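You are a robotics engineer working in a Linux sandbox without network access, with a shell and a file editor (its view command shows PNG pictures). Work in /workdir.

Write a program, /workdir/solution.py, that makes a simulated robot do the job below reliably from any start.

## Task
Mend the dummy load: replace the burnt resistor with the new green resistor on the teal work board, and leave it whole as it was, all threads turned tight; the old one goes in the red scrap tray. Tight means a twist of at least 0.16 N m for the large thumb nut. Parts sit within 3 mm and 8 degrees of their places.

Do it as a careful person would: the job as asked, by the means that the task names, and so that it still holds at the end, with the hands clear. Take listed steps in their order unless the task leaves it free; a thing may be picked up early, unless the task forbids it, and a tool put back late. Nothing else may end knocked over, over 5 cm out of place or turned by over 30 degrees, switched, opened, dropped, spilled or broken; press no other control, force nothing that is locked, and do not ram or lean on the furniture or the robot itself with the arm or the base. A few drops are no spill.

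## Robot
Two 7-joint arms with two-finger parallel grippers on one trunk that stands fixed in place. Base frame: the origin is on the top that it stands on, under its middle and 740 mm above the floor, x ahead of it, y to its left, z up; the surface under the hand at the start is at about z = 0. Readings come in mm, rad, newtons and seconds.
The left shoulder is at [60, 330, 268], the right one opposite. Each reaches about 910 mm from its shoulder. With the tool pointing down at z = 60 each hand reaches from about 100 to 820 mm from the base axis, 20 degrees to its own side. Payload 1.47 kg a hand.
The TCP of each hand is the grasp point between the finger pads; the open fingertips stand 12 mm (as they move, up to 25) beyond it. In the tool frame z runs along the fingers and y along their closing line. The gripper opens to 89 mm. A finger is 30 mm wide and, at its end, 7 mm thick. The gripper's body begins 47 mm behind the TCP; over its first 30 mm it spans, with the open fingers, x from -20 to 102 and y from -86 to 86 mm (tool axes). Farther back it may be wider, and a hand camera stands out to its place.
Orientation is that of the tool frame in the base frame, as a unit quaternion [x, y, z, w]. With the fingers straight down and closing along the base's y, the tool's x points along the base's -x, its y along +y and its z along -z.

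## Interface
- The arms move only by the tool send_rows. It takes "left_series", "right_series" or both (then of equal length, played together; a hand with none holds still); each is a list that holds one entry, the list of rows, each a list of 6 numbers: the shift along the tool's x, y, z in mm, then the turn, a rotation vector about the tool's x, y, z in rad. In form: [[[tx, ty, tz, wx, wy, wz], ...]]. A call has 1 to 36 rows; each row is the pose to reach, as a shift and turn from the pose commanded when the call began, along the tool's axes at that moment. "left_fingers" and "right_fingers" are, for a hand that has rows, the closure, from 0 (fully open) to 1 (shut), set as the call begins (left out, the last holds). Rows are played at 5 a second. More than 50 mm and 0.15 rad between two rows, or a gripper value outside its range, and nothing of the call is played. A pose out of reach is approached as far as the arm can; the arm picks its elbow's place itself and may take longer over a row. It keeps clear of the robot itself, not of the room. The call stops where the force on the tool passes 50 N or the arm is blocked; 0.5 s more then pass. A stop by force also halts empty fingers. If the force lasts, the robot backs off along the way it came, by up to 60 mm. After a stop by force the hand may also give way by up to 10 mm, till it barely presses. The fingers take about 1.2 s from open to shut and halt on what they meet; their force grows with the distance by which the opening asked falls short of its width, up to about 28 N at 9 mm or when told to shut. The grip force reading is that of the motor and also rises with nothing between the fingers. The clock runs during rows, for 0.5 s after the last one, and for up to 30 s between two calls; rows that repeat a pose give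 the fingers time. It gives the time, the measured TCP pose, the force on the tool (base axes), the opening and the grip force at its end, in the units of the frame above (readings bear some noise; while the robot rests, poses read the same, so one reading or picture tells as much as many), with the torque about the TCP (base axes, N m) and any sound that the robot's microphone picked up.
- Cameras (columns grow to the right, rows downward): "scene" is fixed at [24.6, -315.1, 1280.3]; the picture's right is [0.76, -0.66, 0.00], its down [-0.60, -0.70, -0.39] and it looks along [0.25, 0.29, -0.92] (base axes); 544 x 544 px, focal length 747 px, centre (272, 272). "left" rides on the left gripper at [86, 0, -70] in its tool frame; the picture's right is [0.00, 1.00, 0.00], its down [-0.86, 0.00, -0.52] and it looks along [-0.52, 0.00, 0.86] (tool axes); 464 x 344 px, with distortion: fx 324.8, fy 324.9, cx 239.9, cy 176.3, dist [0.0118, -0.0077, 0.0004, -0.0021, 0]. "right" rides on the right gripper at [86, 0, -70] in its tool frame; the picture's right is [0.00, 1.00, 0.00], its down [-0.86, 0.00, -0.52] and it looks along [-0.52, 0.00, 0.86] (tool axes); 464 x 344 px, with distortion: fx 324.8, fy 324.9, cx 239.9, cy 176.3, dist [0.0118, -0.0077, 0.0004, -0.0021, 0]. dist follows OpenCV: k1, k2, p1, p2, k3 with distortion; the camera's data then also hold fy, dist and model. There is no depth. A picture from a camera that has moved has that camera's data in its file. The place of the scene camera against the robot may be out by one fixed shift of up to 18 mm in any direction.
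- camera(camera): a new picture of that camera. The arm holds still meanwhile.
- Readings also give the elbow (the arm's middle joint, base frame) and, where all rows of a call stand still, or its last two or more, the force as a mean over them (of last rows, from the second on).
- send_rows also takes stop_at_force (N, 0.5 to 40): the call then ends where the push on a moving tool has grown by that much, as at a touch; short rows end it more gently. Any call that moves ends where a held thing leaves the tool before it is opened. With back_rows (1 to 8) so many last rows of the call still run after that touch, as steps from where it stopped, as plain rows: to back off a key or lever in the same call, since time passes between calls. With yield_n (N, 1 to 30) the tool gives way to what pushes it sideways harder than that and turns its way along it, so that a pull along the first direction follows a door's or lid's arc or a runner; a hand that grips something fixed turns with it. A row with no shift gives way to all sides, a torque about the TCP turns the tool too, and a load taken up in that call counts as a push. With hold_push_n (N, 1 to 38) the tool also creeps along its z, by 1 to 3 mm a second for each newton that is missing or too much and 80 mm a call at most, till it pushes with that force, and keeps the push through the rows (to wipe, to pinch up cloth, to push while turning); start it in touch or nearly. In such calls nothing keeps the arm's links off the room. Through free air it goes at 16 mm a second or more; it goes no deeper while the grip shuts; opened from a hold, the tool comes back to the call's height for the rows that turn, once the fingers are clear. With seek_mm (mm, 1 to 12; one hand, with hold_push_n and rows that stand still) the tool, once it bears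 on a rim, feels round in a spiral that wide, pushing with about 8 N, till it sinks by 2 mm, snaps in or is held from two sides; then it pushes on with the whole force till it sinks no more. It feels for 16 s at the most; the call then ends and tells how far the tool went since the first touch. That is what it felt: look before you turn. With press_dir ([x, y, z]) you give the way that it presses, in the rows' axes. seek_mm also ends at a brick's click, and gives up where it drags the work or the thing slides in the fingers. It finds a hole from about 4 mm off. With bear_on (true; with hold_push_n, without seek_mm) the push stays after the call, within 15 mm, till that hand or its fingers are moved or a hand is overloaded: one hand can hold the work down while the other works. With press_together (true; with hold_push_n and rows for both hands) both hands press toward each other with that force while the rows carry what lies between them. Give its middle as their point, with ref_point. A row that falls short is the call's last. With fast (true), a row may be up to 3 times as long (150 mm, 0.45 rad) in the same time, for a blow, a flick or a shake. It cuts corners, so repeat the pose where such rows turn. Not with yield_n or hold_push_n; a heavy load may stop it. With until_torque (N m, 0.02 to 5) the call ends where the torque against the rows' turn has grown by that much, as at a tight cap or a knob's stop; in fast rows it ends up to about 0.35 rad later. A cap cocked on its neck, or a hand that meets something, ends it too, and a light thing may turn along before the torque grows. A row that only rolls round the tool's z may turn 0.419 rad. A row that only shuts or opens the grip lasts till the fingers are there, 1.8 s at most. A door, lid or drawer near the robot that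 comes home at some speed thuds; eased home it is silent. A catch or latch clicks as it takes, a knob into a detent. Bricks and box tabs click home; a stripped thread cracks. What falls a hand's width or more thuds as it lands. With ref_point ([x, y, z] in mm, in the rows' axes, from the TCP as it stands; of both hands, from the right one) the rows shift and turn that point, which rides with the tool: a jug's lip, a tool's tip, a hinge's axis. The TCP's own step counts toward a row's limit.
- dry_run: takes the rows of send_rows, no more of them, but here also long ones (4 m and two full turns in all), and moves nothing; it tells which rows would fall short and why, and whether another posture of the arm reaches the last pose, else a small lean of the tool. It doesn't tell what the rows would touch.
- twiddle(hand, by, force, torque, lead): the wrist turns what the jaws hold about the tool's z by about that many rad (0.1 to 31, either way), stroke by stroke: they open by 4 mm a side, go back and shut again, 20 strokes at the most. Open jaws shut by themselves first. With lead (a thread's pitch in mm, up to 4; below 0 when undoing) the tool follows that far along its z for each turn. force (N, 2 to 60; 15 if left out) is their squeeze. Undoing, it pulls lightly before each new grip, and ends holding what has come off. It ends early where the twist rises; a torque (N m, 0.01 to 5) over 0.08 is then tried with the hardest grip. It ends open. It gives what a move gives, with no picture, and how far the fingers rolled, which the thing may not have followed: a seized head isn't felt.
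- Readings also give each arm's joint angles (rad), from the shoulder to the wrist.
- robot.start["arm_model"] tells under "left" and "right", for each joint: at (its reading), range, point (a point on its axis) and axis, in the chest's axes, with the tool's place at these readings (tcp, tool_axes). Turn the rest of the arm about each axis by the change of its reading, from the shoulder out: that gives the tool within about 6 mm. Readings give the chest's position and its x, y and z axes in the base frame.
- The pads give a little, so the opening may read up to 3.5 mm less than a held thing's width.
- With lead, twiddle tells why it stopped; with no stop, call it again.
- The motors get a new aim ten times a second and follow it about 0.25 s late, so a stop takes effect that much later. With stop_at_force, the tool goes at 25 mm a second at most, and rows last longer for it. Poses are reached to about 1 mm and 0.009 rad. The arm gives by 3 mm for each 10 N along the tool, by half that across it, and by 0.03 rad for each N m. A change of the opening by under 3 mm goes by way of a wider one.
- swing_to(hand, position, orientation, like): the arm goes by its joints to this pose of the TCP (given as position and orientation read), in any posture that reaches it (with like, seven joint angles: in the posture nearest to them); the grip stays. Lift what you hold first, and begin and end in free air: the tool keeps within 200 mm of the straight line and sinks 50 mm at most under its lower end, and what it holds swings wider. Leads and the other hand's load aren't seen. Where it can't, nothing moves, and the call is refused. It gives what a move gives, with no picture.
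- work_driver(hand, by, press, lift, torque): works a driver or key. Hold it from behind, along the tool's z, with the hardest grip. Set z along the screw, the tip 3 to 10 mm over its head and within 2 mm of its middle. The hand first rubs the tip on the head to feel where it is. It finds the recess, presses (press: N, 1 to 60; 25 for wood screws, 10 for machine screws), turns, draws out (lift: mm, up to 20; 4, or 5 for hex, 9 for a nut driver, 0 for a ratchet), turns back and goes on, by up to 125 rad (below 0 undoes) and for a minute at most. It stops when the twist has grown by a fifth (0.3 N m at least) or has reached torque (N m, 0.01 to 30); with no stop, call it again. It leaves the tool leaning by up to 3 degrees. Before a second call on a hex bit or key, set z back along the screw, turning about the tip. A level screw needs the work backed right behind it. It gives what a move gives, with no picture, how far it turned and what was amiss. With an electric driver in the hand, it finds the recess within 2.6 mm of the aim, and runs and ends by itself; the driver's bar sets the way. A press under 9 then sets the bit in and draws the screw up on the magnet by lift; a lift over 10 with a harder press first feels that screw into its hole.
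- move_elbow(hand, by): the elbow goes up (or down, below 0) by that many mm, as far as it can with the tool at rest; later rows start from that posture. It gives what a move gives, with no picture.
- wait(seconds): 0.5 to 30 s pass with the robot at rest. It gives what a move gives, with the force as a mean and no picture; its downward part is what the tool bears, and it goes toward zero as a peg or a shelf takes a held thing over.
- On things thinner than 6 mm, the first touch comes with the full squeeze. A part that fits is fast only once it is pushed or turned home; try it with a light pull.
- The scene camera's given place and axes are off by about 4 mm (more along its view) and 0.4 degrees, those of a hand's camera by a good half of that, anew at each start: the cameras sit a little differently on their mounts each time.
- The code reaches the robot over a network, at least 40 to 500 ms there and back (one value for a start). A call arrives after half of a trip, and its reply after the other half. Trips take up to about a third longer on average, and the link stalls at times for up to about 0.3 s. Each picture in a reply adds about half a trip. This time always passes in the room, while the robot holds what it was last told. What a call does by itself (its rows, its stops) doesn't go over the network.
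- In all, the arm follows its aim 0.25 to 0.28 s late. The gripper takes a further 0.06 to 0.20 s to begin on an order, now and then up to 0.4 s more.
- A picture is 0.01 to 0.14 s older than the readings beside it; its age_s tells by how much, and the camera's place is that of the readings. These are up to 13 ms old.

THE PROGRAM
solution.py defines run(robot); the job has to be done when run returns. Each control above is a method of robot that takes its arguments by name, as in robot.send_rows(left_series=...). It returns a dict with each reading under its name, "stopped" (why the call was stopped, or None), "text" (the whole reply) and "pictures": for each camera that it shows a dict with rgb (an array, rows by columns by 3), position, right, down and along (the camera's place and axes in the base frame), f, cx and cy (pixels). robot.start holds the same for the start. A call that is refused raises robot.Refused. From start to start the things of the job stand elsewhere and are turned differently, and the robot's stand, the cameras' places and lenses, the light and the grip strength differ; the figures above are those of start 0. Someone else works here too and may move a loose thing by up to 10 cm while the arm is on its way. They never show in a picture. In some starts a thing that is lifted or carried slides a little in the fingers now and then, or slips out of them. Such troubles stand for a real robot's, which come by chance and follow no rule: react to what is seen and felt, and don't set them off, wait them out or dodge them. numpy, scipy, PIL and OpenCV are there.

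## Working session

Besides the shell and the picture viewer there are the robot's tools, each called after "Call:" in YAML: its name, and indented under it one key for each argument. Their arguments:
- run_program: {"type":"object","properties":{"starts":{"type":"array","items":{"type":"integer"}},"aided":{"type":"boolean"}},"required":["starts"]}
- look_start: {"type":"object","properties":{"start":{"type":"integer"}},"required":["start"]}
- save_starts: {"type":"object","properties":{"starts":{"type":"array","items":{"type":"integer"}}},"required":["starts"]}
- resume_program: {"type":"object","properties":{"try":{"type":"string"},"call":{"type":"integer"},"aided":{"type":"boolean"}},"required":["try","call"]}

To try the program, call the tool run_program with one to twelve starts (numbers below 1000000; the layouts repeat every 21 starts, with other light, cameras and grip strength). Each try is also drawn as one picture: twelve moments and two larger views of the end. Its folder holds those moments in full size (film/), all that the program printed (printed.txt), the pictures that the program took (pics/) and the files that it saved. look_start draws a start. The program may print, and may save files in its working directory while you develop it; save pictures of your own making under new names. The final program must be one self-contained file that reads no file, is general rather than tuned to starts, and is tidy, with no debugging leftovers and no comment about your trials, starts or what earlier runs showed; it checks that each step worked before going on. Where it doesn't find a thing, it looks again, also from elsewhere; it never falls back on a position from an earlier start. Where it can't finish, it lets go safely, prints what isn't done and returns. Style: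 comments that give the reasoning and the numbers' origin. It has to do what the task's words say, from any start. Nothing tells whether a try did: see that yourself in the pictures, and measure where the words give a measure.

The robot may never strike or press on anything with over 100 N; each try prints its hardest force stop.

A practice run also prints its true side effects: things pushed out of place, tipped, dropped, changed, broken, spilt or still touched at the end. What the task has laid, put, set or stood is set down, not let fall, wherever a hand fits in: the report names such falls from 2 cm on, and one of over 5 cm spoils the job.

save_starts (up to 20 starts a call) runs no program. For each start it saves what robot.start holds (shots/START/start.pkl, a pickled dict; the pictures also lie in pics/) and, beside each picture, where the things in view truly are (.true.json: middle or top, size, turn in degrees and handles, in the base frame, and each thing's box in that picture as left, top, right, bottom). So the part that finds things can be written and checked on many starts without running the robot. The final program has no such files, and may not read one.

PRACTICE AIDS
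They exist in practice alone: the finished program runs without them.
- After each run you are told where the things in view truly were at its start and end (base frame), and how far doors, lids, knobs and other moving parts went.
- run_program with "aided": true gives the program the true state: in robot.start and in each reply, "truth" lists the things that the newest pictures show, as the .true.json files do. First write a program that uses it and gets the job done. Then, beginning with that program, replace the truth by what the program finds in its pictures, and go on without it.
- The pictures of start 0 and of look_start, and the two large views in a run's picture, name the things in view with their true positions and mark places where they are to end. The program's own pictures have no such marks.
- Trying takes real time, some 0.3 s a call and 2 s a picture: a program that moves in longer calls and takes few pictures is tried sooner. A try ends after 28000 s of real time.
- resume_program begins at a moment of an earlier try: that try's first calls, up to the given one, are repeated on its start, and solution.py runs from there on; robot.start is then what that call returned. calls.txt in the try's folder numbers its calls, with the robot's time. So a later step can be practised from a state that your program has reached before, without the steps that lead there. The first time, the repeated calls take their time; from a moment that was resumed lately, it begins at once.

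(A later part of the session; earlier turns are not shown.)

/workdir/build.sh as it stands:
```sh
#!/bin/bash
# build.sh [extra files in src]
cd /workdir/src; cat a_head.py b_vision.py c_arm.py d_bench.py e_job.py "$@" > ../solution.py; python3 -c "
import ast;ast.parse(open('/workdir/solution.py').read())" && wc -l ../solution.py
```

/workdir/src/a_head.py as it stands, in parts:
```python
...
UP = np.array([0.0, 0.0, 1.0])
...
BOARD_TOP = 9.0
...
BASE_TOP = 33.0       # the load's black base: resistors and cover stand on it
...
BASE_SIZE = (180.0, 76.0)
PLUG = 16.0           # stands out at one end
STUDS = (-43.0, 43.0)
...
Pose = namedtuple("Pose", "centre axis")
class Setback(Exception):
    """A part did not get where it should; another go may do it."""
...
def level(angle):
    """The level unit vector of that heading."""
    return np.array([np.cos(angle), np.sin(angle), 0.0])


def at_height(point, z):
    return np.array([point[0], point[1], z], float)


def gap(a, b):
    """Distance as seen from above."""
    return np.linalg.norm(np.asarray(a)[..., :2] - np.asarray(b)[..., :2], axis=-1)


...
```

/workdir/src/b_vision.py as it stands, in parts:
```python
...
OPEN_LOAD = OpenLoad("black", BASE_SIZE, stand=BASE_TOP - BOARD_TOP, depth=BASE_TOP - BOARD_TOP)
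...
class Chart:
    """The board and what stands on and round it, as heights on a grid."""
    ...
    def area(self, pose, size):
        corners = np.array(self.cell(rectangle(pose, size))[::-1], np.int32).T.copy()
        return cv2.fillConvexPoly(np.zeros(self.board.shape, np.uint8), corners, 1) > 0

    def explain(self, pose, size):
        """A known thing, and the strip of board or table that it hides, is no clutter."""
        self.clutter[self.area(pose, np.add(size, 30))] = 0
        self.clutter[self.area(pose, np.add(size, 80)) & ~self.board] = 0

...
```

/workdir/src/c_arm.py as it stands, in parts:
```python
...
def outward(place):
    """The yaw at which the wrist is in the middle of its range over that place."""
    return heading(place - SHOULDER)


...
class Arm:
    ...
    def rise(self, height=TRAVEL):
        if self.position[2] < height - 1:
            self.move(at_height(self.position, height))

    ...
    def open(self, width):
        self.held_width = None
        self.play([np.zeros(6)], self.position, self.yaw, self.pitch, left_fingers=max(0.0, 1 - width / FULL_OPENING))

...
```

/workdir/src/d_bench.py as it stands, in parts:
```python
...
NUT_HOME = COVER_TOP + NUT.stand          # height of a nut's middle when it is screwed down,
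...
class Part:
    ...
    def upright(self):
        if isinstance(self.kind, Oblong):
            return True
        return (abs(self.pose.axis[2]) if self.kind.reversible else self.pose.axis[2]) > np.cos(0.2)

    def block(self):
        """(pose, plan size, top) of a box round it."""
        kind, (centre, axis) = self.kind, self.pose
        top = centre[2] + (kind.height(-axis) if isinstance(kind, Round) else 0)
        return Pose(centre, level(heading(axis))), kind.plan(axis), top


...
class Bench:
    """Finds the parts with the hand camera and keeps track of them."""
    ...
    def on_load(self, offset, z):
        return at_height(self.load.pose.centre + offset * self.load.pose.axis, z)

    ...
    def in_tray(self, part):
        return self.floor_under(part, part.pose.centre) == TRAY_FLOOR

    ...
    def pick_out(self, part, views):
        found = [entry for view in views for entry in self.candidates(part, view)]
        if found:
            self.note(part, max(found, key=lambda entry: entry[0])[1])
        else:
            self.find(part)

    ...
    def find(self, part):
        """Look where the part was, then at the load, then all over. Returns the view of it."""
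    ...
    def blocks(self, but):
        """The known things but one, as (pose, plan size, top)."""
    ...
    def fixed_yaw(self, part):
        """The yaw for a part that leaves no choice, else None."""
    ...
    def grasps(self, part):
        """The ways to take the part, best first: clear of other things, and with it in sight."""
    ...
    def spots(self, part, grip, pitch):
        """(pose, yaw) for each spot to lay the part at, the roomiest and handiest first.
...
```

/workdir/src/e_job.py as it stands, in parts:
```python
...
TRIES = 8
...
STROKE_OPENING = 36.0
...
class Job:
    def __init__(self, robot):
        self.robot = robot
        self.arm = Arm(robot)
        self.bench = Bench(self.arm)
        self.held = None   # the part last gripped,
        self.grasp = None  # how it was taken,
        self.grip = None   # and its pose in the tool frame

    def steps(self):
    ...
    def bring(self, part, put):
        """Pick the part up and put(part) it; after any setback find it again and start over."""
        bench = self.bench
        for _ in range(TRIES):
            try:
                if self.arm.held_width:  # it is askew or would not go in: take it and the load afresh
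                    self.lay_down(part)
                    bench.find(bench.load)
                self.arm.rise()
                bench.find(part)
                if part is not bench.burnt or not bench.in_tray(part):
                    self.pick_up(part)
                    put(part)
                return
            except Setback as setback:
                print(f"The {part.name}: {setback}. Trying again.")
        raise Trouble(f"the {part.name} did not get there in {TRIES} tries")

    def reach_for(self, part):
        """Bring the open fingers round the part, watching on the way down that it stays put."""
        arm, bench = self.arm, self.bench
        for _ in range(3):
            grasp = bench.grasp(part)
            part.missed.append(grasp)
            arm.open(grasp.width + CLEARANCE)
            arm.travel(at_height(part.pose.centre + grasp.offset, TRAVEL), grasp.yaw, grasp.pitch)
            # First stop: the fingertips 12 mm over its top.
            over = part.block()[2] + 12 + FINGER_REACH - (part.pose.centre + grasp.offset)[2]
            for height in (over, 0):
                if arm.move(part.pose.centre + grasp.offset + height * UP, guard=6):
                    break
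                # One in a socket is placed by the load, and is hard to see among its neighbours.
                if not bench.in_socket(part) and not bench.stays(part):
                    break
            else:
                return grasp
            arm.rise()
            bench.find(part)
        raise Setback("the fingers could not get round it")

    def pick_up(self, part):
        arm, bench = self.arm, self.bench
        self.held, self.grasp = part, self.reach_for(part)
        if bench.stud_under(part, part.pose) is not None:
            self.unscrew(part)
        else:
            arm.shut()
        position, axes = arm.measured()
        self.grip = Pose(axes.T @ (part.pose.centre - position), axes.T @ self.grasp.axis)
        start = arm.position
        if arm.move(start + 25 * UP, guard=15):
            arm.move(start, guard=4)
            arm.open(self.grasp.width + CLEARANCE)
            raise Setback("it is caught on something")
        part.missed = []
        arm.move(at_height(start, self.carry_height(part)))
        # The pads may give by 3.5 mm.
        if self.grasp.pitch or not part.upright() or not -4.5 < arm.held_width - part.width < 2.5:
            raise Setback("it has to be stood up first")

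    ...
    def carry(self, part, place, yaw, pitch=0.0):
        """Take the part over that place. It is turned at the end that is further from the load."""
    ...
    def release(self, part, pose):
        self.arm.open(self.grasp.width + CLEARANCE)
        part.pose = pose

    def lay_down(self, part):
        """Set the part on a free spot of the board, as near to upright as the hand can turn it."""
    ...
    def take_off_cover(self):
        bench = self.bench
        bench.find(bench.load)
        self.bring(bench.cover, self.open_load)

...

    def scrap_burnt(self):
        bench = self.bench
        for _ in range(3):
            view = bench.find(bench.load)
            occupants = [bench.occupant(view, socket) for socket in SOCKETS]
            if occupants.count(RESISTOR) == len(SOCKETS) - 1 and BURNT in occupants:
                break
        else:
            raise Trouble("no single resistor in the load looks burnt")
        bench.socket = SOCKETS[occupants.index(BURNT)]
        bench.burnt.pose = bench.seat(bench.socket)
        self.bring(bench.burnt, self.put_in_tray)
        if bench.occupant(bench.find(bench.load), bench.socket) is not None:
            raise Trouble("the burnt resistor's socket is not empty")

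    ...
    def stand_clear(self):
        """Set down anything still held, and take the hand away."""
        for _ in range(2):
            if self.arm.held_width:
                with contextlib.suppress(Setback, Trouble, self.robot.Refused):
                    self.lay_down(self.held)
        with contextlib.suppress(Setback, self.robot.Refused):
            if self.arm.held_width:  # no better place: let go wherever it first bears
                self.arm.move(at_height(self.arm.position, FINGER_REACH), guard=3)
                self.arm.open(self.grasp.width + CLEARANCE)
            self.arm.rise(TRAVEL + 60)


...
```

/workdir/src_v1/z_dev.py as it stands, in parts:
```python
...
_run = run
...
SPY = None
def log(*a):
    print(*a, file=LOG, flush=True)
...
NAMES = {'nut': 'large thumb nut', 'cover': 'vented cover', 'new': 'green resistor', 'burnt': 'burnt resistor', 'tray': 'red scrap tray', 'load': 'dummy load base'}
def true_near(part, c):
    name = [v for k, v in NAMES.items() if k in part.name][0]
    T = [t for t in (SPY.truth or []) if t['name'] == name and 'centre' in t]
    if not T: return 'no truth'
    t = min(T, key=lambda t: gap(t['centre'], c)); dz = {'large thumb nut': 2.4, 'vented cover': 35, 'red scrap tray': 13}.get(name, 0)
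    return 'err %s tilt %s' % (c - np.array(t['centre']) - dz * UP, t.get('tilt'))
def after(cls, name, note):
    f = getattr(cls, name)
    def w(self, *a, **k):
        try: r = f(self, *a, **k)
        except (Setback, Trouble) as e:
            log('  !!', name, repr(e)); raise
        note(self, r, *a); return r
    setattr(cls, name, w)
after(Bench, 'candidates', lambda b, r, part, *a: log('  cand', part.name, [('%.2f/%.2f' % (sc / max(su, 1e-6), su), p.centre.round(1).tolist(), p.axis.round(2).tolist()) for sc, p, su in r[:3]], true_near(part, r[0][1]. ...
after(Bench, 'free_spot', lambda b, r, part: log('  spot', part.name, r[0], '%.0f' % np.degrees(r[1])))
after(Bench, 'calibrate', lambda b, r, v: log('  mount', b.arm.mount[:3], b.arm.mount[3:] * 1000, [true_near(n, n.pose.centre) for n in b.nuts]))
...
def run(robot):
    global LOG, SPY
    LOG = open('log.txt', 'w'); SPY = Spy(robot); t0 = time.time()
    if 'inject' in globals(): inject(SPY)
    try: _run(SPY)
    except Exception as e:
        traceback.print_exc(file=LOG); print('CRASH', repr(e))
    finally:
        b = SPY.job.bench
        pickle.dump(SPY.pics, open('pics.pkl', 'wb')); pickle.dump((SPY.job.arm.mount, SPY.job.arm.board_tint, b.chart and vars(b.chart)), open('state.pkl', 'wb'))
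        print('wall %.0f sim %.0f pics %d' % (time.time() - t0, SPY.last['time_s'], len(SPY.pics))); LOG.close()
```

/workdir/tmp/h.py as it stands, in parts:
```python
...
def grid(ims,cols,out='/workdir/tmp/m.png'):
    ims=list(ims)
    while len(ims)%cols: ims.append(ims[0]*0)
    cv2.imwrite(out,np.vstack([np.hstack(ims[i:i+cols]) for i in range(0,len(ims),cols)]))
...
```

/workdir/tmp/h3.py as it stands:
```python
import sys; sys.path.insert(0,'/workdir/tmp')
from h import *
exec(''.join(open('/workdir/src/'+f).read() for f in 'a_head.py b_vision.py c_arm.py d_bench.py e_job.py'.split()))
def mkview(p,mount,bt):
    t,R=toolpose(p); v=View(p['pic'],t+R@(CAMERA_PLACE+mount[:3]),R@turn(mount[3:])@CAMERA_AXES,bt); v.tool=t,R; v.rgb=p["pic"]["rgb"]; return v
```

```bash
cd /workdir; python - <<'E'
p='src/e_job.py'; s=open(p).read()
def rep(a,b,n=1):
    global s
    assert s.count(a)>=1,a
    s=s.replace(a,b)
rep('''        self.grip = None   # and its pose in the tool frame
''','''        self.grip = None   # and its pose in the tool frame, for as long as it is carried
''')
rep('''                if self.arm.held_width:  # it is askew or would not go in: take it and the load afresh
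                    self.lay_down(part)
                    bench.find(bench.load)
                self.arm.rise()
''','''                if self.arm.held_width:  # it is askew or would not go in: take it and the load afresh
                    self.empty_hand()
                    bench.find(bench.load)
''')
rep('''    def reach_for(self, part):''','''    def empty_hand(self):
        """Set down what is carried. A nut that is still on its thread is only let go."""
        if self.grip:
            self.lay_down(self.held)
        else:
            self.arm.open(STROKE_OPENING)

    def reach_for(self, part):''')
rep('''            arm.rise()
            bench.find(part)
        raise Setback("the fingers''','''            bench.find(part)
        raise Setback("the fingers''')
rep('''        self.held, self.grasp = part, self.reach_for(part)
''','''        self.held, self.grasp, self.grip = part, self.reach_for(part), None
''')
rep('''        part.missed = []
''','''        part.missed = []
        if part is bench.cover:
            bench.load.kind, bench.load.pose = OPEN_LOAD, Pose(bench.on_load(0, BASE_TOP), bench.load.pose.axis)
''')
rep('''        part.pose = pose

    def lay_down''','''        part.pose, self.grip = pose, None

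    def lay_down''')
a=s.index('        self.bring(bench.cover, self.open_load)'); b=s.index('    def scrap_burnt')
s=s[:a]+'''        self.bring(bench.cover, self.lay_down)

'''+s[b:]
rep('''        for _ in range(TRIES):
            bench.find(tray)
''','''        self.carry(part, tray.pose.centre, bench.fixed_yaw(tray))
        for _ in range(TRIES):
            bench.find(tray)
''')
rep('''                    self.lay_down(self.held)
        with''','''                    self.empty_hand()
        with''')
open(p,'w').write(s)

p='src/z_dev.py'; s=open(p).read()
rep('''after(Bench, 'free_spot', lambda b, r, part: log('  spot', part.name, r[0], '%.0f' % np.degrees(r[1])))''',
'''after(Bench, 'spots', lambda b, r, part, g, p: log('  spot', part.name, r[0][0].centre, 'yaw %.0f pitch %.0f' % (np.degrees(r[0][1]), np.degrees(p))))
after(Bench, 'grasp', lambda b, g, part: log('  grasp', part.name, part.pose.centre, part.pose.axis.round(2).tolist(), 'off', g.offset, 'yaw %.0f pitch %.0f down %.0f w %.0f' % (*np.degrees([g.yaw, g.pitch, g.set_down]), g.width), true_near(part, part.pose.centre)))''')
rep('''    return 'err %s tilt %s' % (c - np.array(t['centre']) - dz * UP, t.get('tilt'))''','''    if name == 'large thumb nut': dz *= np.cos(np.radians(t.get('tilt', 0)))
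    return 'err %s tilt %s' % (c - np.array(t['centre']) - dz * UP, t.get('tilt'))''')
rep("    try: _run(SPY)","    try: globals().get('practice', _run)(SPY)")
open(p,'w').write(s)
E
cat > src/x_drop.py <<'E'

def practice(robot):
    rng = np.random.default_rng(int(np.asarray(robot.start['pictures']['scene']['rgb']).sum()) % 100000)
    job = Job(robot); arm, bench = job.arm, job.bench
    steps = dict(enumerate(s for _, s in job.steps()))
    def true_of(part):
        name = [v for k, v in NAMES.items() if k in part.name][0]
        return [(t['centre'], t.get('tilt')) for t in SPY.truth if t['name'] == name and gap(t['centre'], part.pose.centre) < 30]
    def drop(part):
        load = bench.load.pose.centre
        mode = rng.choice(['edge', 'edge', 'pitch', 'pitch'])
        if mode == 'edge':
            place = load + [rng.choice([-1, 1]) * rng.uniform(5, 48), rng.uniform(-80, 80), 0]; pitch = rng.uniform(-0.1, 0.1)
        else:
            place = bench.spots(part, job.grip, 0.0)[int(rng.integers(300))][0].centre; pitch = rng.uniform(0.3, 1.0)
        job.carry(part, place, outward(place) + rng.uniform(-.7, .7), pitch)
        arm.open(50); part.pose = Pose(at_height(place, BOARD_TOP + part.kind.stand), UP); job.grip = None
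        log('DROP', part.name, mode, place)
    def trial(part, put, n):
        for k in range(n):
            t0 = SPY.last['time_s']
            try:
                if part is bench.burnt and bench.in_tray(part):
                    bench.find(part)
                    if not part.upright(): return True
                    job.pick_up(part); drop(part)
                else: job.bring(part, drop)
                job.bring(part, put)
                log('RESULT ok', part.name, true_of(part), 't %.0f' % (SPY.last['time_s'] - t0))
            except (Trouble, Setback) as e:
                log('RESULT FAILED', part.name, e); print('FAILED', part.name, e); job.stand_clear(); return False
        return True
    global print
    print = lambda *a, **k: __builtins__['print'](*a, **k) if k or 'Trying again' not in str(a) else log('SETBACK', *a)
    steps[0](); steps[1]()
    trial(bench.nuts[0], job.lay_down, 4)
    steps[2]()
    trial(bench.nuts[1], job.lay_down, 1)
    steps[3](); steps[4]()
    trial(bench.burnt, job.put_in_tray, 2)
    trial(bench.new, job.lay_down, 3)
    job.stand_clear()
E
./build.sh z_dev.py x_drop.py
cat > tmp/t25.py <<'E'
from h3 import *
import os,time
class FakeArm: pass
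ims=[]
for run in sorted(glob.glob('/workdir/runs/011_start*')):
    run=os.path.basename(run)
    P=load(run); mount,bt,ch=pickle.load(open(f'/workdir/runs/{run}/state.pkl','rb'))
    views=[mkview(p,mount*0,bt) for p in P[:3]]
    b=Bench(FakeArm()); mid=ch['corner']+[340,460,0]; b.chart=Chart(views,mid)
    b.pick_out(b.load,views); b.load.pose=Pose(b.load.pose.centre,b.load.pose.axis); b.cover.pose=b.load.pose
    for n,s in zip(b.nuts,STUDS): n.pose=Pose(b.on_load(s,NUT_HOME),UP)
    b.chart.explain(b.load.pose, np.add(BASE_SIZE, (2 * PLUG, 0)))
    t0=time.time()
    for part in (b.tray,b.new): b.pick_out(part,views); b.chart.explain(*part.block()[:2])
    t1=time.time()
    for part in (*b.nuts,b.cover):
        pose,yaw=b.spots(part,Pose(part.grip*UP,level(0) if part is b.cover else -UP),0.0)[0]; part.pose=pose
    t2=time.time()
    g=[b.grasps(p)[0] for p in (b.new,*b.nuts)]
    t3=time.time()
    print(run,'%.1f %.1f %.1f'%(t1-t0,t2-t1,t3-t2),[(round(np.degrees(x.yaw)),x.pitch.round(2),x.offset.round().tolist()) for x in g])
    H=1.0*~b.chart.board*10
    for pose,size,top in b.blocks(None): H[b.chart.area(pose,size)]=top
    H=np.maximum(H,b.chart.clutter); im=cv2.applyColorMap((H*1.7).astype(np.uint8),cv2.COLORMAP_JET)[::-1,::-1]
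    ims.append(cv2.resize(im,None,fx=1.8,fy=1.8,interpolation=cv2.INTER_NEAREST))
grid(ims,4)
E
python tmp/t25.py
```

```text
1595 ../solution.py
011_start10 1.0 2.3 0.3 [(-178, np.float64(0.0), [0.0, 0.0, 35.0]), (-78, np.float64(0.0), [0.0, 0.0, 18.0]), (-175, np.float64(0.0), [0.0, 0.0, 18.0])]
011_start22 1.9 2.6 0.4 [(-24, np.float64(0.0), [0.0, 0.0, 35.0]), (-166, np.float64(0.0), [0.0, 0.0, 18.0]), (-7, np.float64(0.0), [-10.0, 1.0, 18.0])]
011_start23 0.8 3.1 0.4 [(-174, np.float64(0.0), [0.0, 0.0, 35.0]), (-174, np.float64(0.0), [0.0, 0.0, 18.0]), (-2, np.float64(0.0), [-10.0, 0.0, 18.0])]
011_start24 0.8 2.7 0.4 [(80, np.float64(0.0), [0.0, 0.0, 35.0]), (-163, np.float64(0.0), [0.0, 0.0, 18.0]), (0, np.float64(0.0), [-10.0, -0.0, 18.0])]
011_start25 0.7 2.5 0.4 [(-180, np.float64(0.0), [0.0, 0.0, 35.0]), (-53, np.float64(0.0), [0.0, 0.0, 18.0]), (-169, np.float64(0.0), [0.0, 0.0, 18.0])]
011_start26 0.7 2.6 0.5 [(63, np.float64(0.0), [5.0, 9.0, 35.0]), (-56, np.float64(0.0), [0.0, 0.0, 18.0]), (-70, np.float64(0.0), [0.0, 0.0, 18.0])]
011_start27 1.1 3.1 0.5 [(70, np.float64(0.0), [3.0, 9.0, 35.0]), (-184, np.float64(0.0), [0.0, 0.0, 18.0]), (-177, np.float64(0.0), [0.0, 0.0, 18.0])]
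011_start28 0.9 2.3 0.4 [(1, np.float64(0.0), [0.0, 0.0, 35.0]), (-1, np.float64(0.0), [0.0, 0.0, 18.0]), (-182, np.float64(0.0), [0.0, 0.0, 18.0])]
011_start30 0.8 2.5 0.5 [(-9, np.float64(0.0), [0.0, 0.0, 35.0]), (-44, np.float64(0.0), [0.0, 0.0, 18.0]), (5, np.float64(0.0), [0.0, 0.0, 18.0])]
011_start32 0.9 2.7 0.4 [(4, np.float64(0.0), [0.0, 0.0, 35.0]), (-28, np.float64(0.0), [0.0, 0.0, 18.0]), (-172, np.float64(0.0), [0.0, 0.0, 18.0])]
011_start33 0.8 2.7 0.4 [(-3, np.float64(0.0), [-10.0, 1.0, 35.0]), (-176, np.float64(0.0), [0.0, 0.0, 18.0]), (-1, np.float64(0.0), [0.0, 0.0, 18.0])]
011_start37 0.8 2.7 0.4 [(-85, np.float64(0.7), [-1.0, 12.0, 31.0]), (-49, np.float64(0.0), [0.0, 0.0, 18.0]), (-2, np.float64(0.0), [0.0, 0.0, 18.0])]
```

View /workdir/tmp/m.png

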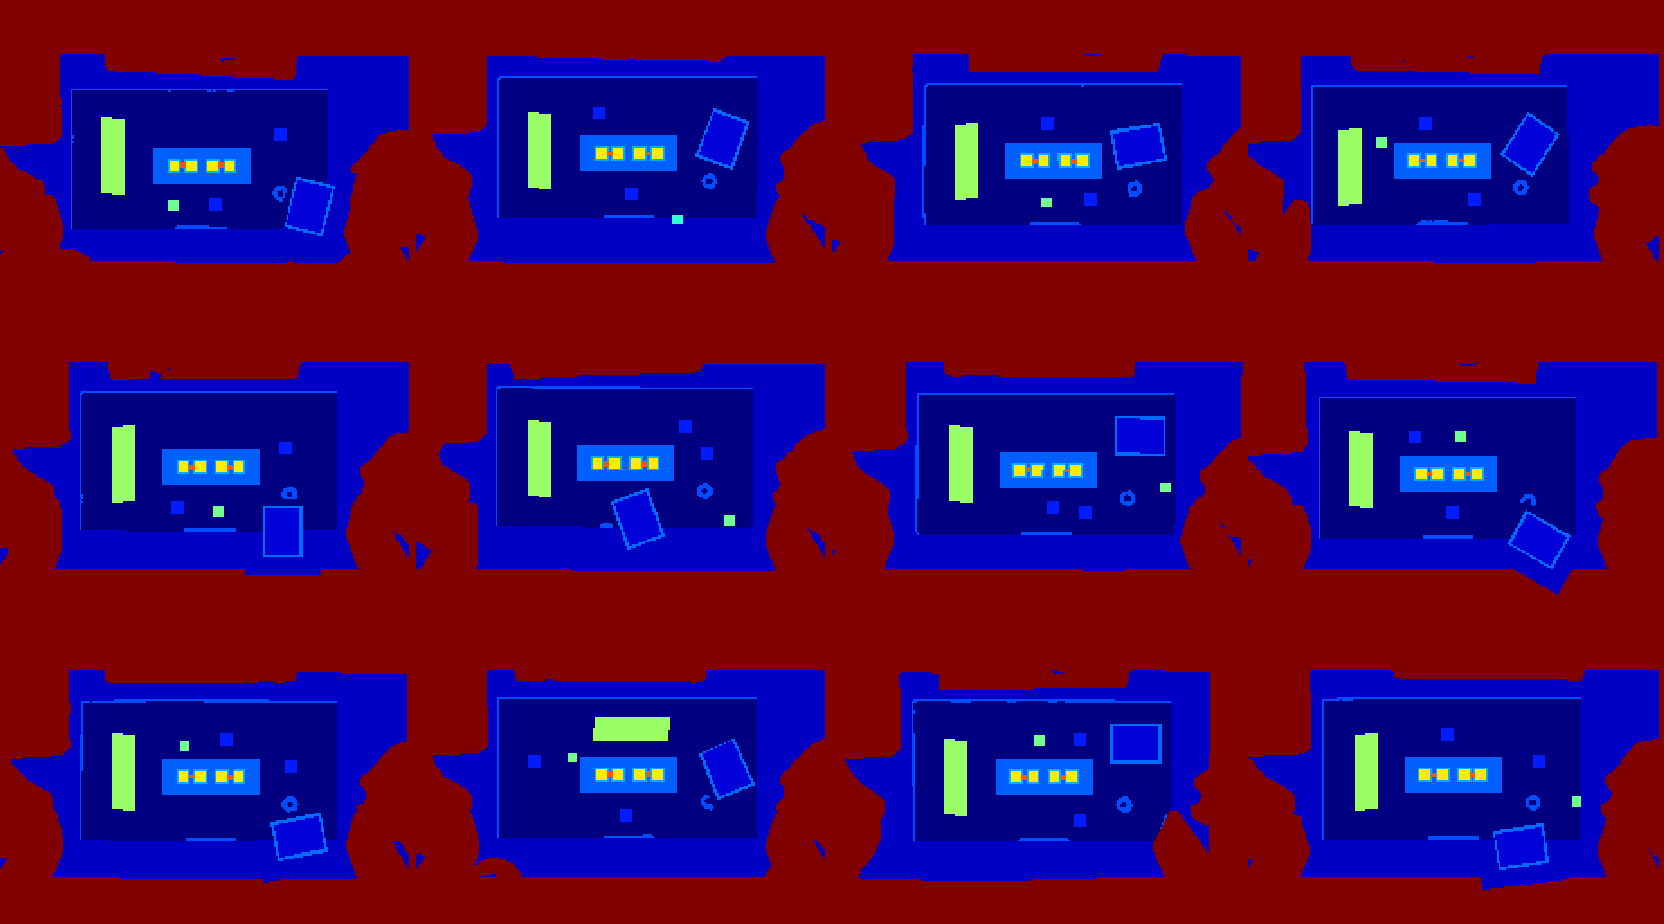

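```bash
cd /workdir; ls; ls src runs tmp | head -100; wc -l src/*; cat src/a_head.py
```

```text
build.sh
pics
runs
shots
solution.py
src
src_v1
start0
tmp
runs:
002_start0
003_start0
004_start0
005_start0
006_start0
006_start1
006_start2
007_start10
007_start11
007_start12
007_start13
007_start2
007_start3
007_start4
007_start5
007_start6
007_start7
007_start8
007_start9
008_start0
008_start1
008_start10
008_start11
008_start2
008_start3
008_start4
008_start5
008_start6
008_start7
008_start8
008_start9
010_start0
010_start10
010_start8
011_start10
011_start22
011_start23
011_start24
011_start25
011_start26
011_start27
011_start28
011_start30
011_start32
011_start33
011_start37
012_start0

src:
a_head.py
b_vision.py
c_arm.py
d_bench.py
e_job.py
x_drop.py
x_reach.py
z_dev.py

tmp:
aided1.py
bp.py
cal008.pkl
dump.py
fk.py
h.py
h2.py
h3.py
ims_burnt.pkl
ims_cover.pkl
ims_new.pkl
ims_nut.pkl
lg.py
lib0.py
lib1.py
lib2.py
m.png
mont.py
park.py
pl.sh
sc0.png
sc12.png
sc18.png
sc6.png
slides.py
summ.py
t1.py
t10.py
t11.py
t12.py
t13.py
t14.py
t15.py
t16.py
t17.py
t2.py
t20.py
t21.py
t22.py
t23.py
   82 src/a_head.py
  415 src/b_vision.py
  213 src/c_arm.py
  437 src/d_bench.py
  334 src/e_job.py
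   42 src/x_drop.py
   34 src/x_reach.py
   72 src/z_dev.py
 1629 total
"""Mend the dummy load: swap its burnt resistor for the new one and close it up again.

The left arm does the work, guided by its own camera; the right one is parked.
    1. Survey the board, and calibrate the hand camera on the load's two thumb nuts.
    2. Undo both nuts, lift off the cover, and lay them on free spots of the board.
    3. Tell the burnt resistor by its colour, pull it, and stand it in the scrap tray.
    4. Plug in the new one, put the cover back, run both nuts down and tighten them.
Things get moved and grips can slip, so every part is looked at again until the fingers shut on
it, is measured in the hand before it is put anywhere, and is sought anew if it is lost.

Units are mm, rad, N and N m; places are in the base frame. Sizes and heights were measured on
the parts; where the parts stand is always taken from the pictures.
"""
import contextlib
import functools
import itertools
from collections import namedtuple

import cv2
import numpy as np
from scipy.optimize import least_squares
from scipy.spatial.transform import Rotation

UP = np.array([0.0, 0.0, 1.0])

# Heights above the table top.
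BOARD_TOP = 9.0
TRAY_FLOOR = 13.0
BASE_TOP = 33.0       # the load's black base: resistors and cover stand on it
SOCKET_RIM = 45.0
COVER_TOP = 103.0
STUD_TIP = 119.0

# The load's plan: offsets along its length from its middle.
BASE_SIZE = (180.0, 76.0)
PLUG = 16.0           # stands out at one end
STUDS = (-43.0, 43.0)
SOCKETS = (-62.0, -24.0, 24.0, 62.0)
THREAD_LENGTH = 6.0   # a nut rises this far before it comes off, by 1 mm a turn
PITCH = 1.0

# A part's middle, and its axis (round parts) or its long direction (oblong ones).
Pose = namedtuple("Pose", "centre axis")


class Setback(Exception):
    """A part did not get where it should; another go may do it."""


class Trouble(Exception):
    """A step cannot be finished."""


def turn(vector):
    return Rotation.from_rotvec(vector).as_matrix()


def unit(vector):
    return vector / np.maximum(np.linalg.norm(vector, axis=-1, keepdims=True), 1e-9)


def heading(vector):
    return np.arctan2(vector[1], vector[0])


def level(angle):
    """The level unit vector of that heading."""
    return np.array([np.cos(angle), np.sin(angle), 0.0])


def at_height(point, z):
    return np.array([point[0], point[1], z], float)


def gap(a, b):
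    """Distance as seen from above."""
    return np.linalg.norm(np.asarray(a)[..., :2] - np.asarray(b)[..., :2], axis=-1)


def wrap(angle):
    return (angle + np.pi) % (2 * np.pi) - np.pi
```

```bash
cd /workdir; cat src/b_vision.py
```

```text
# ---------------------------------------------------------------------------------------------
# Pictures
# ---------------------------------------------------------------------------------------------

def tints(rgb):
    """log(R/G), log(B/G) and log G of each pixel. Light and colour cast only shift these."""
    log = np.log(cv2.GaussianBlur(np.asarray(rgb, np.float32), (0, 0), 1.0) + 4)
    return np.dstack([log[..., 0] - log[..., 1], log[..., 2] - log[..., 1], log[..., 1]])


def teal(tint):
    """The board under any light: about (-0.37, 0); green cloth has far less blue."""
    return (tint[..., 0] < -0.2) & (np.abs(tint[..., 1]) < 0.17)


# Tests on the tints less the board's own. In these terms the table reads (0.41, -0.11), bare metal
# and the black base (0.35, 0), brass (0.59, -0.83), the tray (1.1, -0.07), the burnt resistor's
# brown caps (0.46, -0.14), and a good resistor (-0.4, -0.3), or a third of that in deep shade.
# Brass pales in glare, so its bound slants; that keeps out tan.
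COLOURS = {
    "board": lambda r, b, light: (np.abs(r) < 0.14) & (np.abs(b) < 0.1),
    "table": lambda r, b, light: (np.abs(r - 0.41) < 0.08) & (np.abs(b + 0.12) < 0.06) & (light > -0.3),
    "brass": lambda r, b, light: (r > 0.2) & (b < -0.3) & (b < 0.3 - 1.4 * r),
    "green": lambda r, b, light: (r < 0.05) & (r + 2 * b < -0.22),
    "red": lambda r, b, light: (r > 0.75) & (b > -0.3),
    "silver": lambda r, b, light: (np.abs(r - 0.35) < 0.1) & (np.abs(b) < 0.055) & (light > -0.45),
    "black": lambda r, b, light: (np.abs(r - 0.36) < 0.08) & (np.abs(b) < 0.07) & (light < -0.2),
    "brown": lambda r, b, light: (r > 0.41) & (r < 0.8) & (b > -0.35) & (b < -0.03) & (light < 0.15),
    "burnt": lambda r, b, light: (r > 0.2) & (r < 0.75) & (b > -0.33) & (b < 0.05) & (light < 0.15),
}


class View:
    """A picture with the place and the axes (columns right, down, along) of its camera."""

    def __init__(self, picture, eye, axes, board_tint=None):
        self.eye, self.axes = eye, axes
        self.focal = np.array([picture["f"], picture.get("fy", picture["f"])], float)
        self.middle = np.array([picture["cx"], picture["cy"]], float)
        self.dist = np.array(picture.get("dist", np.zeros(5)), float)
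        rgb = np.asarray(picture["rgb"])
        self.size = np.array(rgb.shape[1::-1])
        self.lab = cv2.GaussianBlur(cv2.cvtColor(rgb.astype(np.float32) / 255, cv2.COLOR_RGB2Lab), (0, 0), 0.7)
        self.tint = tints(rgb)
        self.board_tint = board_tint
        self.masks = {}

    def project(self, points):
        local = (np.asarray(points, float) - self.eye) @ self.axes
        x, y = np.moveaxis(local[..., :2] / np.maximum(local[..., 2:], 1), -1, 0)
        k1, k2, p1, p2, k3 = self.dist
        r2 = x * x + y * y
        near = r2 < 1.5  # the lens model only holds inside the picture
        radial = k1 * r2 + k2 * r2 ** 2 + k3 * r2 ** 3
        dx = x * radial + 2 * p1 * x * y + p2 * (r2 + 2 * x * x)
        dy = y * radial + 2 * p2 * x * y + p1 * (r2 + 2 * y * y)
        return np.stack([x + near * dx, y + near * dy], -1) * self.focal + self.middle

    def on_level(self, pixels, z):
        """Where the rays of these pixels meet the level z."""
        pixels = np.asarray(pixels, float)
        flat = ((pixels - self.middle) / self.focal).reshape(-1, 1, 2)
        flat = cv2.undistortPoints(flat, np.eye(3), self.dist)[:, 0]
        rays = np.c_[flat, np.ones(len(flat))] @ self.axes.T
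        return (self.eye + rays * (z - self.eye[2]) / rays[:, 2:]).reshape(pixels.shape[:-1] + (3,))

    def shows(self, pixels, margin=2):
        return np.all((pixels >= margin) & (pixels <= self.size - 1 - margin), axis=-1)

    def mask(self, colour):
        if colour not in self.masks:
            self.masks[colour] = COLOURS[colour](*np.moveaxis(self.tint - self.board_tint, -1, 0))
        return self.masks[colour]

    def has(self, colour, points):
        """Which of these points are in the picture and show that colour."""
        pixels = self.project(points)
        column, row = np.moveaxis(np.clip(np.rint(pixels), 0, self.size - 1).astype(int), -1, 0)
        return self.mask(colour)[row, column] & self.shows(pixels)

    def blobs(self, colour, thinnest):
        """Outlines of the patches of a colour, with strands under `thinnest` pixels cut off."""
        kernel = cv2.getStructuringElement(cv2.MORPH_ELLIPSE, (thinnest, thinnest))
        mask = cv2.morphologyEx(self.mask(colour).astype(np.uint8), cv2.MORPH_OPEN, kernel)
        outlines, _ = cv2.findContours(mask, cv2.RETR_EXTERNAL, cv2.CHAIN_APPROX_SIMPLE)
        return [outline for outline in outlines if cv2.contourArea(outline) > 25]

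    def patch(self, kind, pose):
        """The pixels that would show the part's colour, were it at that pose."""
        patch = np.zeros(self.size[::-1], np.uint8)
        for value, corners in kind.layers(self.eye, pose):
            hull = cv2.convexHull(np.rint(np.clip(self.project(corners), -2000, 2000) * 16).astype(np.int32))
            cv2.fillConvexPoly(patch, hull, value, shift=4)
        return patch

    def match(self, kind, pose):
        """0 to 1: how well the part's colour fills its outline at that pose, and ends there."""
        body = self.patch(kind, pose)
        area = np.count_nonzero(body)
        if area < 25:
            return 0.0
        rim = 2 * int(0.15 * np.sqrt(area) + 1) + 1
        mask = self.mask(kind.colour)
        inside = np.count_nonzero(mask & (body > 0))
        around = np.count_nonzero(mask & (cv2.dilate(body, np.ones((rim, rim), np.uint8)) > body))
        return inside / (area + around)

    def edges(self, points, tangents, reach):
        """For each point of an outline the colour edge within `reach` pixels across it.

        Returns the edges' pixels, the directions searched, and weights from the contrast.
        """
        pixels = self.project(points)
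        along = unit(self.project(points + 0.1 * tangents) - pixels)
        across = along[:, ::-1] * [1, -1]
        steps = np.arange(-reach - 1, reach + 1.01, 0.5)
        profile = 0
        for side in (-1, 0, 1):
            where = (pixels + side * along)[:, None] + steps[:, None] * across[:, None]
            profile = profile + cv2.remap(self.lab, where.astype(np.float32), None, cv2.INTER_LINEAR,
                                          borderMode=cv2.BORDER_REPLICATE) / 3
        slope = np.linalg.norm(profile[:, 2:] - profile[:, :-2], axis=-1)
        before, here, after, steps = slope[:, :-2], slope[:, 1:-1], slope[:, 2:], steps[2:-2]
        peak = (here >= before) & (here > after)
        best = np.arange(len(peak)), np.argmax(peak * np.sqrt(here) * np.exp(-0.5 * (steps / reach) ** 2), 1)
        a, b, c = before[best], here[best], after[best]
        offset = steps[best[1]] + 0.25 * np.clip((a - c) / np.minimum(a - 2 * b + c, -1e-6), -2, 2)
        # Grain alone makes slopes of about 1 Lab unit a pixel; from 5 on an edge is certain.
        weight = np.clip((b - 1) / 4, 0, 1) * peak[best] * self.shows(pixels, reach / 2 + 2)
        return pixels + offset[:, None] * across, across, weight


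def centroid(shape):
    moments = cv2.moments(shape)
    return np.array([moments["m10"], moments["m01"]]) / max(moments["m00"], 1e-9)


def fit(view, outline, pose, shift, tilt=(0, 0, 0), frame=np.eye(3), reaches=(8, 6, 4, 3, 2, 2)):
    """Move a pose until outline(eye, pose) lies on the picture's edges.

    shift (mm) and tilt (degrees) say how far it may be off along and about the axes of `frame`.
    Returns the pose and the share of the outline that found an edge within a pixel.
    """
    slack = np.r_[shift, np.radians(tilt)]
    free = np.diag(slack)[:, slack > 0]

    def posed(x):
        change = free @ x
        return Pose(pose.centre + frame @ change[:3], turn(frame @ change[3:]) @ pose.axis)

    def drawn(x):
        points, tangents = zip(*outline(view.eye, posed(x)))
        return np.vstack(points), np.vstack(tangents)

    x = np.zeros(free.shape[1])
    for reach in reaches:
        points, tangents = drawn(x)
        edge, across, weight = view.edges(points, tangents, reach)
        miss = np.sum((view.project(points) - edge) * across, 1)
        moved = [np.sum((view.project(drawn(x + 1e-3 * e)[0]) - edge) * across, 1) for e in np.eye(len(x))]
        jacobian = (np.array(moved) - miss).T / 1e-3
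        step = np.zeros(len(x))
        for _ in range(8):  # Gauss-Newton, with less and less weight on edges that disagree
            trust = weight / (1 + ((miss + jacobian @ step) / (reach / 4)) ** 2)
            step = np.linalg.solve(jacobian.T @ (trust[:, None] * jacobian) + np.eye(len(x)),
                                   -jacobian.T @ (trust * miss) - x)
        x = x + step
    seen = view.shows(edge) & tangents.any(1)
    return posed(x), np.sum(seen & (weight > 0.3) & (np.abs(miss + jacobian @ step) < 1)) / max(seen.sum(), 1)


# ---------------------------------------------------------------------------------------------
# Shapes. An outline is a list of (points, tangents); a hidden point has no tangent.
# ---------------------------------------------------------------------------------------------

def segment(a, b, count):
    return a + (np.arange(count)[:, None] + 0.5) / count * (b - a), np.tile(unit(b - a), (count, 1))


def arc(centre, axis, toward, radius, count, spread=np.pi):
    """The part of a circle that lies within `spread` of the direction `toward`."""
    u = toward + [1e-6, 2e-6, 3e-6]
    u = unit(u - axis * (u @ axis))
    v = np.cross(axis, u)
    angle = (2 * (np.arange(count)[:, None] + 0.5) / count - 1) * spread
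    return centre + radius * (np.cos(angle) * u + np.sin(angle) * v), np.cos(angle) * v - np.sin(angle) * u


def rectangle(pose, size):
    across = unit(np.cross(UP, pose.axis))
    return np.array([pose.centre + a * size[0] / 2 * pose.axis + b * size[1] / 2 * across
                     for a, b in ((1, 1), (-1, 1), (-1, -1), (1, -1))])


def sides(pose, size):
    corners = rectangle(pose, size)
    return [segment(corners[i - 1], corners[i], int(size[1 - i % 2] / 5)) for i in range(4)]


class Round:
    """A cylinder whose middle `band` mm are coloured. It may come to rest at `tilts` degrees."""

    thinnest = 3
    reversible = True  # it looks the same from both ends

    def __init__(self, colour, radius, length, band=None, tilts=()):
        self.colour, self.radius, self.length, self.tilts = colour, radius, length, tilts
        self.band = band or length
        self.stand = self.height(UP)

    def height(self, axis):
        """Of its middle over what it rests on."""
        return self.radius * np.hypot(axis[0], axis[1]) + self.length / 2 * abs(axis[2])

    def plan(self, axis):
        """Its length and width as seen from above."""
        return self.length * np.hypot(axis[0], axis[1]) + 2 * self.radius * abs(axis[2]), 2 * self.radius

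    def rests(self, long_way):
        """Its axis in each way that it may rest, given the long way of its patch."""
        return [turn(np.radians(tilt) * level(heading(long_way) + eighth * np.pi / 4)) @ UP
                for tilt in self.tilts for eighth in range(8 if tilt % 180 else 1)]

    def layers(self, eye, pose):
        """The coloured band, and the nearer end cap that hides some of it."""
        axis = pose.axis if (eye - pose.centre) @ pose.axis > 0 else -pose.axis
        ring = arc(pose.centre, axis, np.ones(3), self.radius, 20)[0]
        far, near, end = (ring + offset / 2 * axis for offset in (-self.band, self.band, self.length))
        layers = [(1, np.vstack([far, near]))]
        return layers + [(0, np.vstack([near, end]))] if self.band < self.length else layers

    def outline(self, eye, pose):
        toward = eye - pose.centre
        axis = pose.axis if toward @ pose.axis > 0 else -pose.axis
        aside = toward - axis * (toward @ axis)
        spread = np.arccos(min(0.99, self.radius / np.linalg.norm(aside + 1e-6)))  # of the side in view
        near, far = pose.centre + axis * self.length / 2, pose.centre - axis * self.length / 2
        lines = [arc(near, axis, aside, self.radius, 36), arc(far, axis, aside, self.radius, 14, spread)]
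        for sign in (-1, 1):
            flank = turn(sign * spread * axis) @ unit(aside) * self.radius
            lines.append(segment(far + flank, near + flank, max(2, int(self.length / 5))))
            if self.band < self.length:
                lines.append(arc(pose.centre + sign * self.band / 2 * axis, axis, aside, self.radius, 14, spread))
        return lines


class Nut(Round):
    """A knurled disc, by which it is seen and held, with a narrow collar below it."""

    reversible = False
    BORE = 3.65
    COLLAR = Round("brass", radius=8.0, length=4.8)
    COLLAR_DROP = 7.0  # from the disc's middle to the collar's

    def height(self, axis):
        return max(super().height(axis), self.COLLAR.height(axis) + self.COLLAR_DROP * axis[2])

    def collar(self, pose):
        return Pose(pose.centre - self.COLLAR_DROP * pose.axis, pose.axis)

    def layers(self, eye, pose):
        return super().layers(eye, pose) + self.COLLAR.layers(eye, self.collar(pose))

    def outline(self, eye, pose):
        centre, axis = pose
        from_above = (eye - centre) @ axis > 0
        mouth = centre + axis * (self.length / 2 if from_above else -self.stand)
        lines = super().outline(eye, pose) + [arc(mouth, axis, eye - centre, self.BORE, 16)]
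        underside = centre - axis * self.length / 2
        for points, tangents in self.COLLAR.outline(eye, self.collar(pose)):
            rays = eye - points
            crossing = points + rays * ((underside - points) @ axis / (rays @ axis))[:, None]
            behind_disc = from_above & (np.linalg.norm(crossing - underside, axis=1) < self.radius + 1)
            lines.append((points, tangents * ~behind_disc[:, None]))
        return lines


class Oblong:
    """A box whose top, and whose sides down to `depth`, are coloured. The pose is its top's."""

    thinnest = 9
    reversible = True

    def __init__(self, colour, size, stand, depth=0.0, holes=()):
        self.colour, self.size, self.stand, self.depth, self.holes = colour, size, stand, depth, holes

    def height(self, axis):
        return self.stand

    def plan(self, axis):
        return self.size

    def rests(self, long_way):
        return [long_way]

    def layers(self, eye, pose):
        top = rectangle(pose, self.size)
        return [(1, np.vstack([top, top - self.depth * UP]))]

    def outline(self, eye, pose):
        normal = np.cross(pose.axis, unit(np.cross(UP, pose.axis)))
        holes = [arc(pose.centre + offset * pose.axis, normal, pose.axis, 3.75, 16) for offset in self.holes]
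        return sides(pose, self.size) + holes


class OpenLoad(Oblong):
    """The black base, known best by its four brass sockets and the caps above them."""

    def circles(self, pose, offset):
        centre = pose.centre + offset * pose.axis
        return [arc(at_height(centre, SOCKET_RIM), UP, pose.axis, 13.5, 24),
                arc(centre + RESISTOR.length * UP, UP, pose.axis, RESISTOR.radius, 24)]

    def layers(self, eye, pose):
        hidden = [(0, np.vstack([points for points, _ in self.circles(pose, offset)])) for offset in SOCKETS]
        return super().layers(eye, pose) + hidden

    def outline(self, eye, pose):
        return [circle for offset in SOCKETS for circle in self.circles(pose, offset)]


# At 47 degrees a nut rests on the edges of disc and collar; a resistor may lean on something.
NUT = Nut("brass", radius=12.5, length=9.2, tilts=(0, 47, 90, 180))
RESISTOR = Round("green", radius=9.3, length=64.0, band=46.0, tilts=(0, 30, 60, 90))
BURNT = Round("burnt", radius=9.3, length=64.0, tilts=RESISTOR.tilts)
COVER = Oblong("silver", size=(164.0, 46.0), stand=70.0, holes=STUDS)  # its sides only mirror the board
TRAY = Oblong("red", size=(110.0, 84.0), stand=26.0, depth=26.0)
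SHUT_LOAD = Oblong("silver", COVER.size, stand=COVER_TOP - BOARD_TOP)
OPEN_LOAD = OpenLoad("black", BASE_SIZE, stand=BASE_TOP - BOARD_TOP, depth=BASE_TOP - BOARD_TOP)


def sightings(view, kind, floors, may_rest=lambda place, floor: True):
    """Poses that would explain the patches of the kind's colour, the best match first.

    Each patch is tried on each of the floors (heights), in each way that the part can rest.
    """
    found = []
    for blob in view.blobs(kind.colour, kind.thinnest):
        for floor in floors:
            plan = view.on_level(blob[:, 0], floor + kind.stand)[:, :2].astype(np.float32)
            _, (length, width), angle = cv2.minAreaRect(plan)
            for axis in kind.rests(level(np.radians(angle + 90 * (width > length)))):
                seen = view.on_level(centroid(blob), floor + kind.height(axis))
                pose = Pose(seen, axis)
                if not may_rest(seen, floor):
                    continue
                # A patch's centroid is not the part's middle, least of all at the picture's
                # edge: shift the pose until its own patch has the centroid that is seen.
                for _ in range(6):
                    patch = view.patch(kind, pose)
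                    if not 0.3 < cv2.contourArea(blob) / max(np.count_nonzero(patch), 1) < 1.8:
                        break
                    pose = Pose(pose.centre + seen - view.on_level(centroid(patch), seen[2]), axis)
                else:
                    found.append((view.match(kind, pose), pose))
    return [pose for match, pose in sorted(found, key=lambda entry: -entry[0]) if match > 0.45]


class Chart:
    """The board and what stands on and round it, as heights on a grid."""

    CELL = 4.0
    LOW, TALL = 30.0, 150.0  # heights assumed for unknown things on the board and beside it

    def __init__(self, views, middle):
        self.corner = at_height(middle - [340, 460, 0], BOARD_TOP)
        rows, columns = np.mgrid[:171, :231]
        points = self.corner + self.CELL * np.dstack([rows, columns, 0 * rows])
        board, table = (np.any([view.has(colour, points) for view in views], 0) for colour in ("board", "table"))
        kernel = np.ones((4, 4), np.uint8)  # thinner strips are edges and shadows
        outlines, _ = cv2.findContours(cv2.morphologyEx(board.astype(np.uint8), cv2.MORPH_OPEN, kernel),
                                       cv2.RETR_EXTERNAL, cv2.CHAIN_APPROX_SIMPLE)
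        if not outlines:
            raise Trouble("the teal board is not in sight")
        hull = cv2.convexHull(max(outlines, key=cv2.contourArea))
        self.board = cv2.fillConvexPoly(np.zeros(board.shape, np.uint8), hull, 1) > 0
        self.middle = points[self.board].mean(0)
        self.places = points[::3, ::3][self.board[::3, ::3]] * [1, 1, 0]
        beside = cv2.morphologyEx((~table & ~self.board).astype(np.uint8), cv2.MORPH_OPEN, kernel)
        self.clutter = np.where(self.board, self.LOW * ~board, self.TALL * beside)

    def cell(self, points):
        index = np.rint((np.asarray(points)[..., :2] - self.corner[:2]) / self.CELL).astype(int)
        return tuple(np.moveaxis(np.clip(index, 0, np.array(self.board.shape) - 1), -1, 0))

    def area(self, pose, size):
        corners = np.array(self.cell(rectangle(pose, size))[::-1], np.int32).T.copy()
        return cv2.fillConvexPoly(np.zeros(self.board.shape, np.uint8), corners, 1) > 0

    def explain(self, pose, size):
        """A known thing, and the strip of board or table that it hides, is no clutter."""
        self.clutter[self.area(pose, np.add(size, 30))] = 0
        self.clutter[self.area(pose, np.add(size, 80)) & ~self.board] = 0

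    def room(self, blocks):
        """A function that tells how far points are sideways from anything higher (below 0: in it).

        blocks: known things as (pose, size, top); later ones are drawn over earlier ones.
        The table counts as 1 mm high, so that points below that have to stay on the board.
        """
        heights = 1.0 * ~self.board
        for pose, size, top in blocks:
            heights[self.area(pose, size)] = top
        heights = np.maximum(heights, self.clutter)
        tops = np.unique(heights)
        clear, inside = (np.array([cv2.distanceTransform(mask.astype(np.uint8), cv2.DIST_L2, 5) for mask in masks])
                         for masks in (heights <= tops[:, None, None], heights > tops[:, None, None]))
        distances = np.clip(clear - inside, -50, 50) * self.CELL

        def least(points):
            layer = np.searchsorted(tops[1:], points[..., 2])
            return distances[(layer, *self.cell(points))].min(-1)

        return least
```

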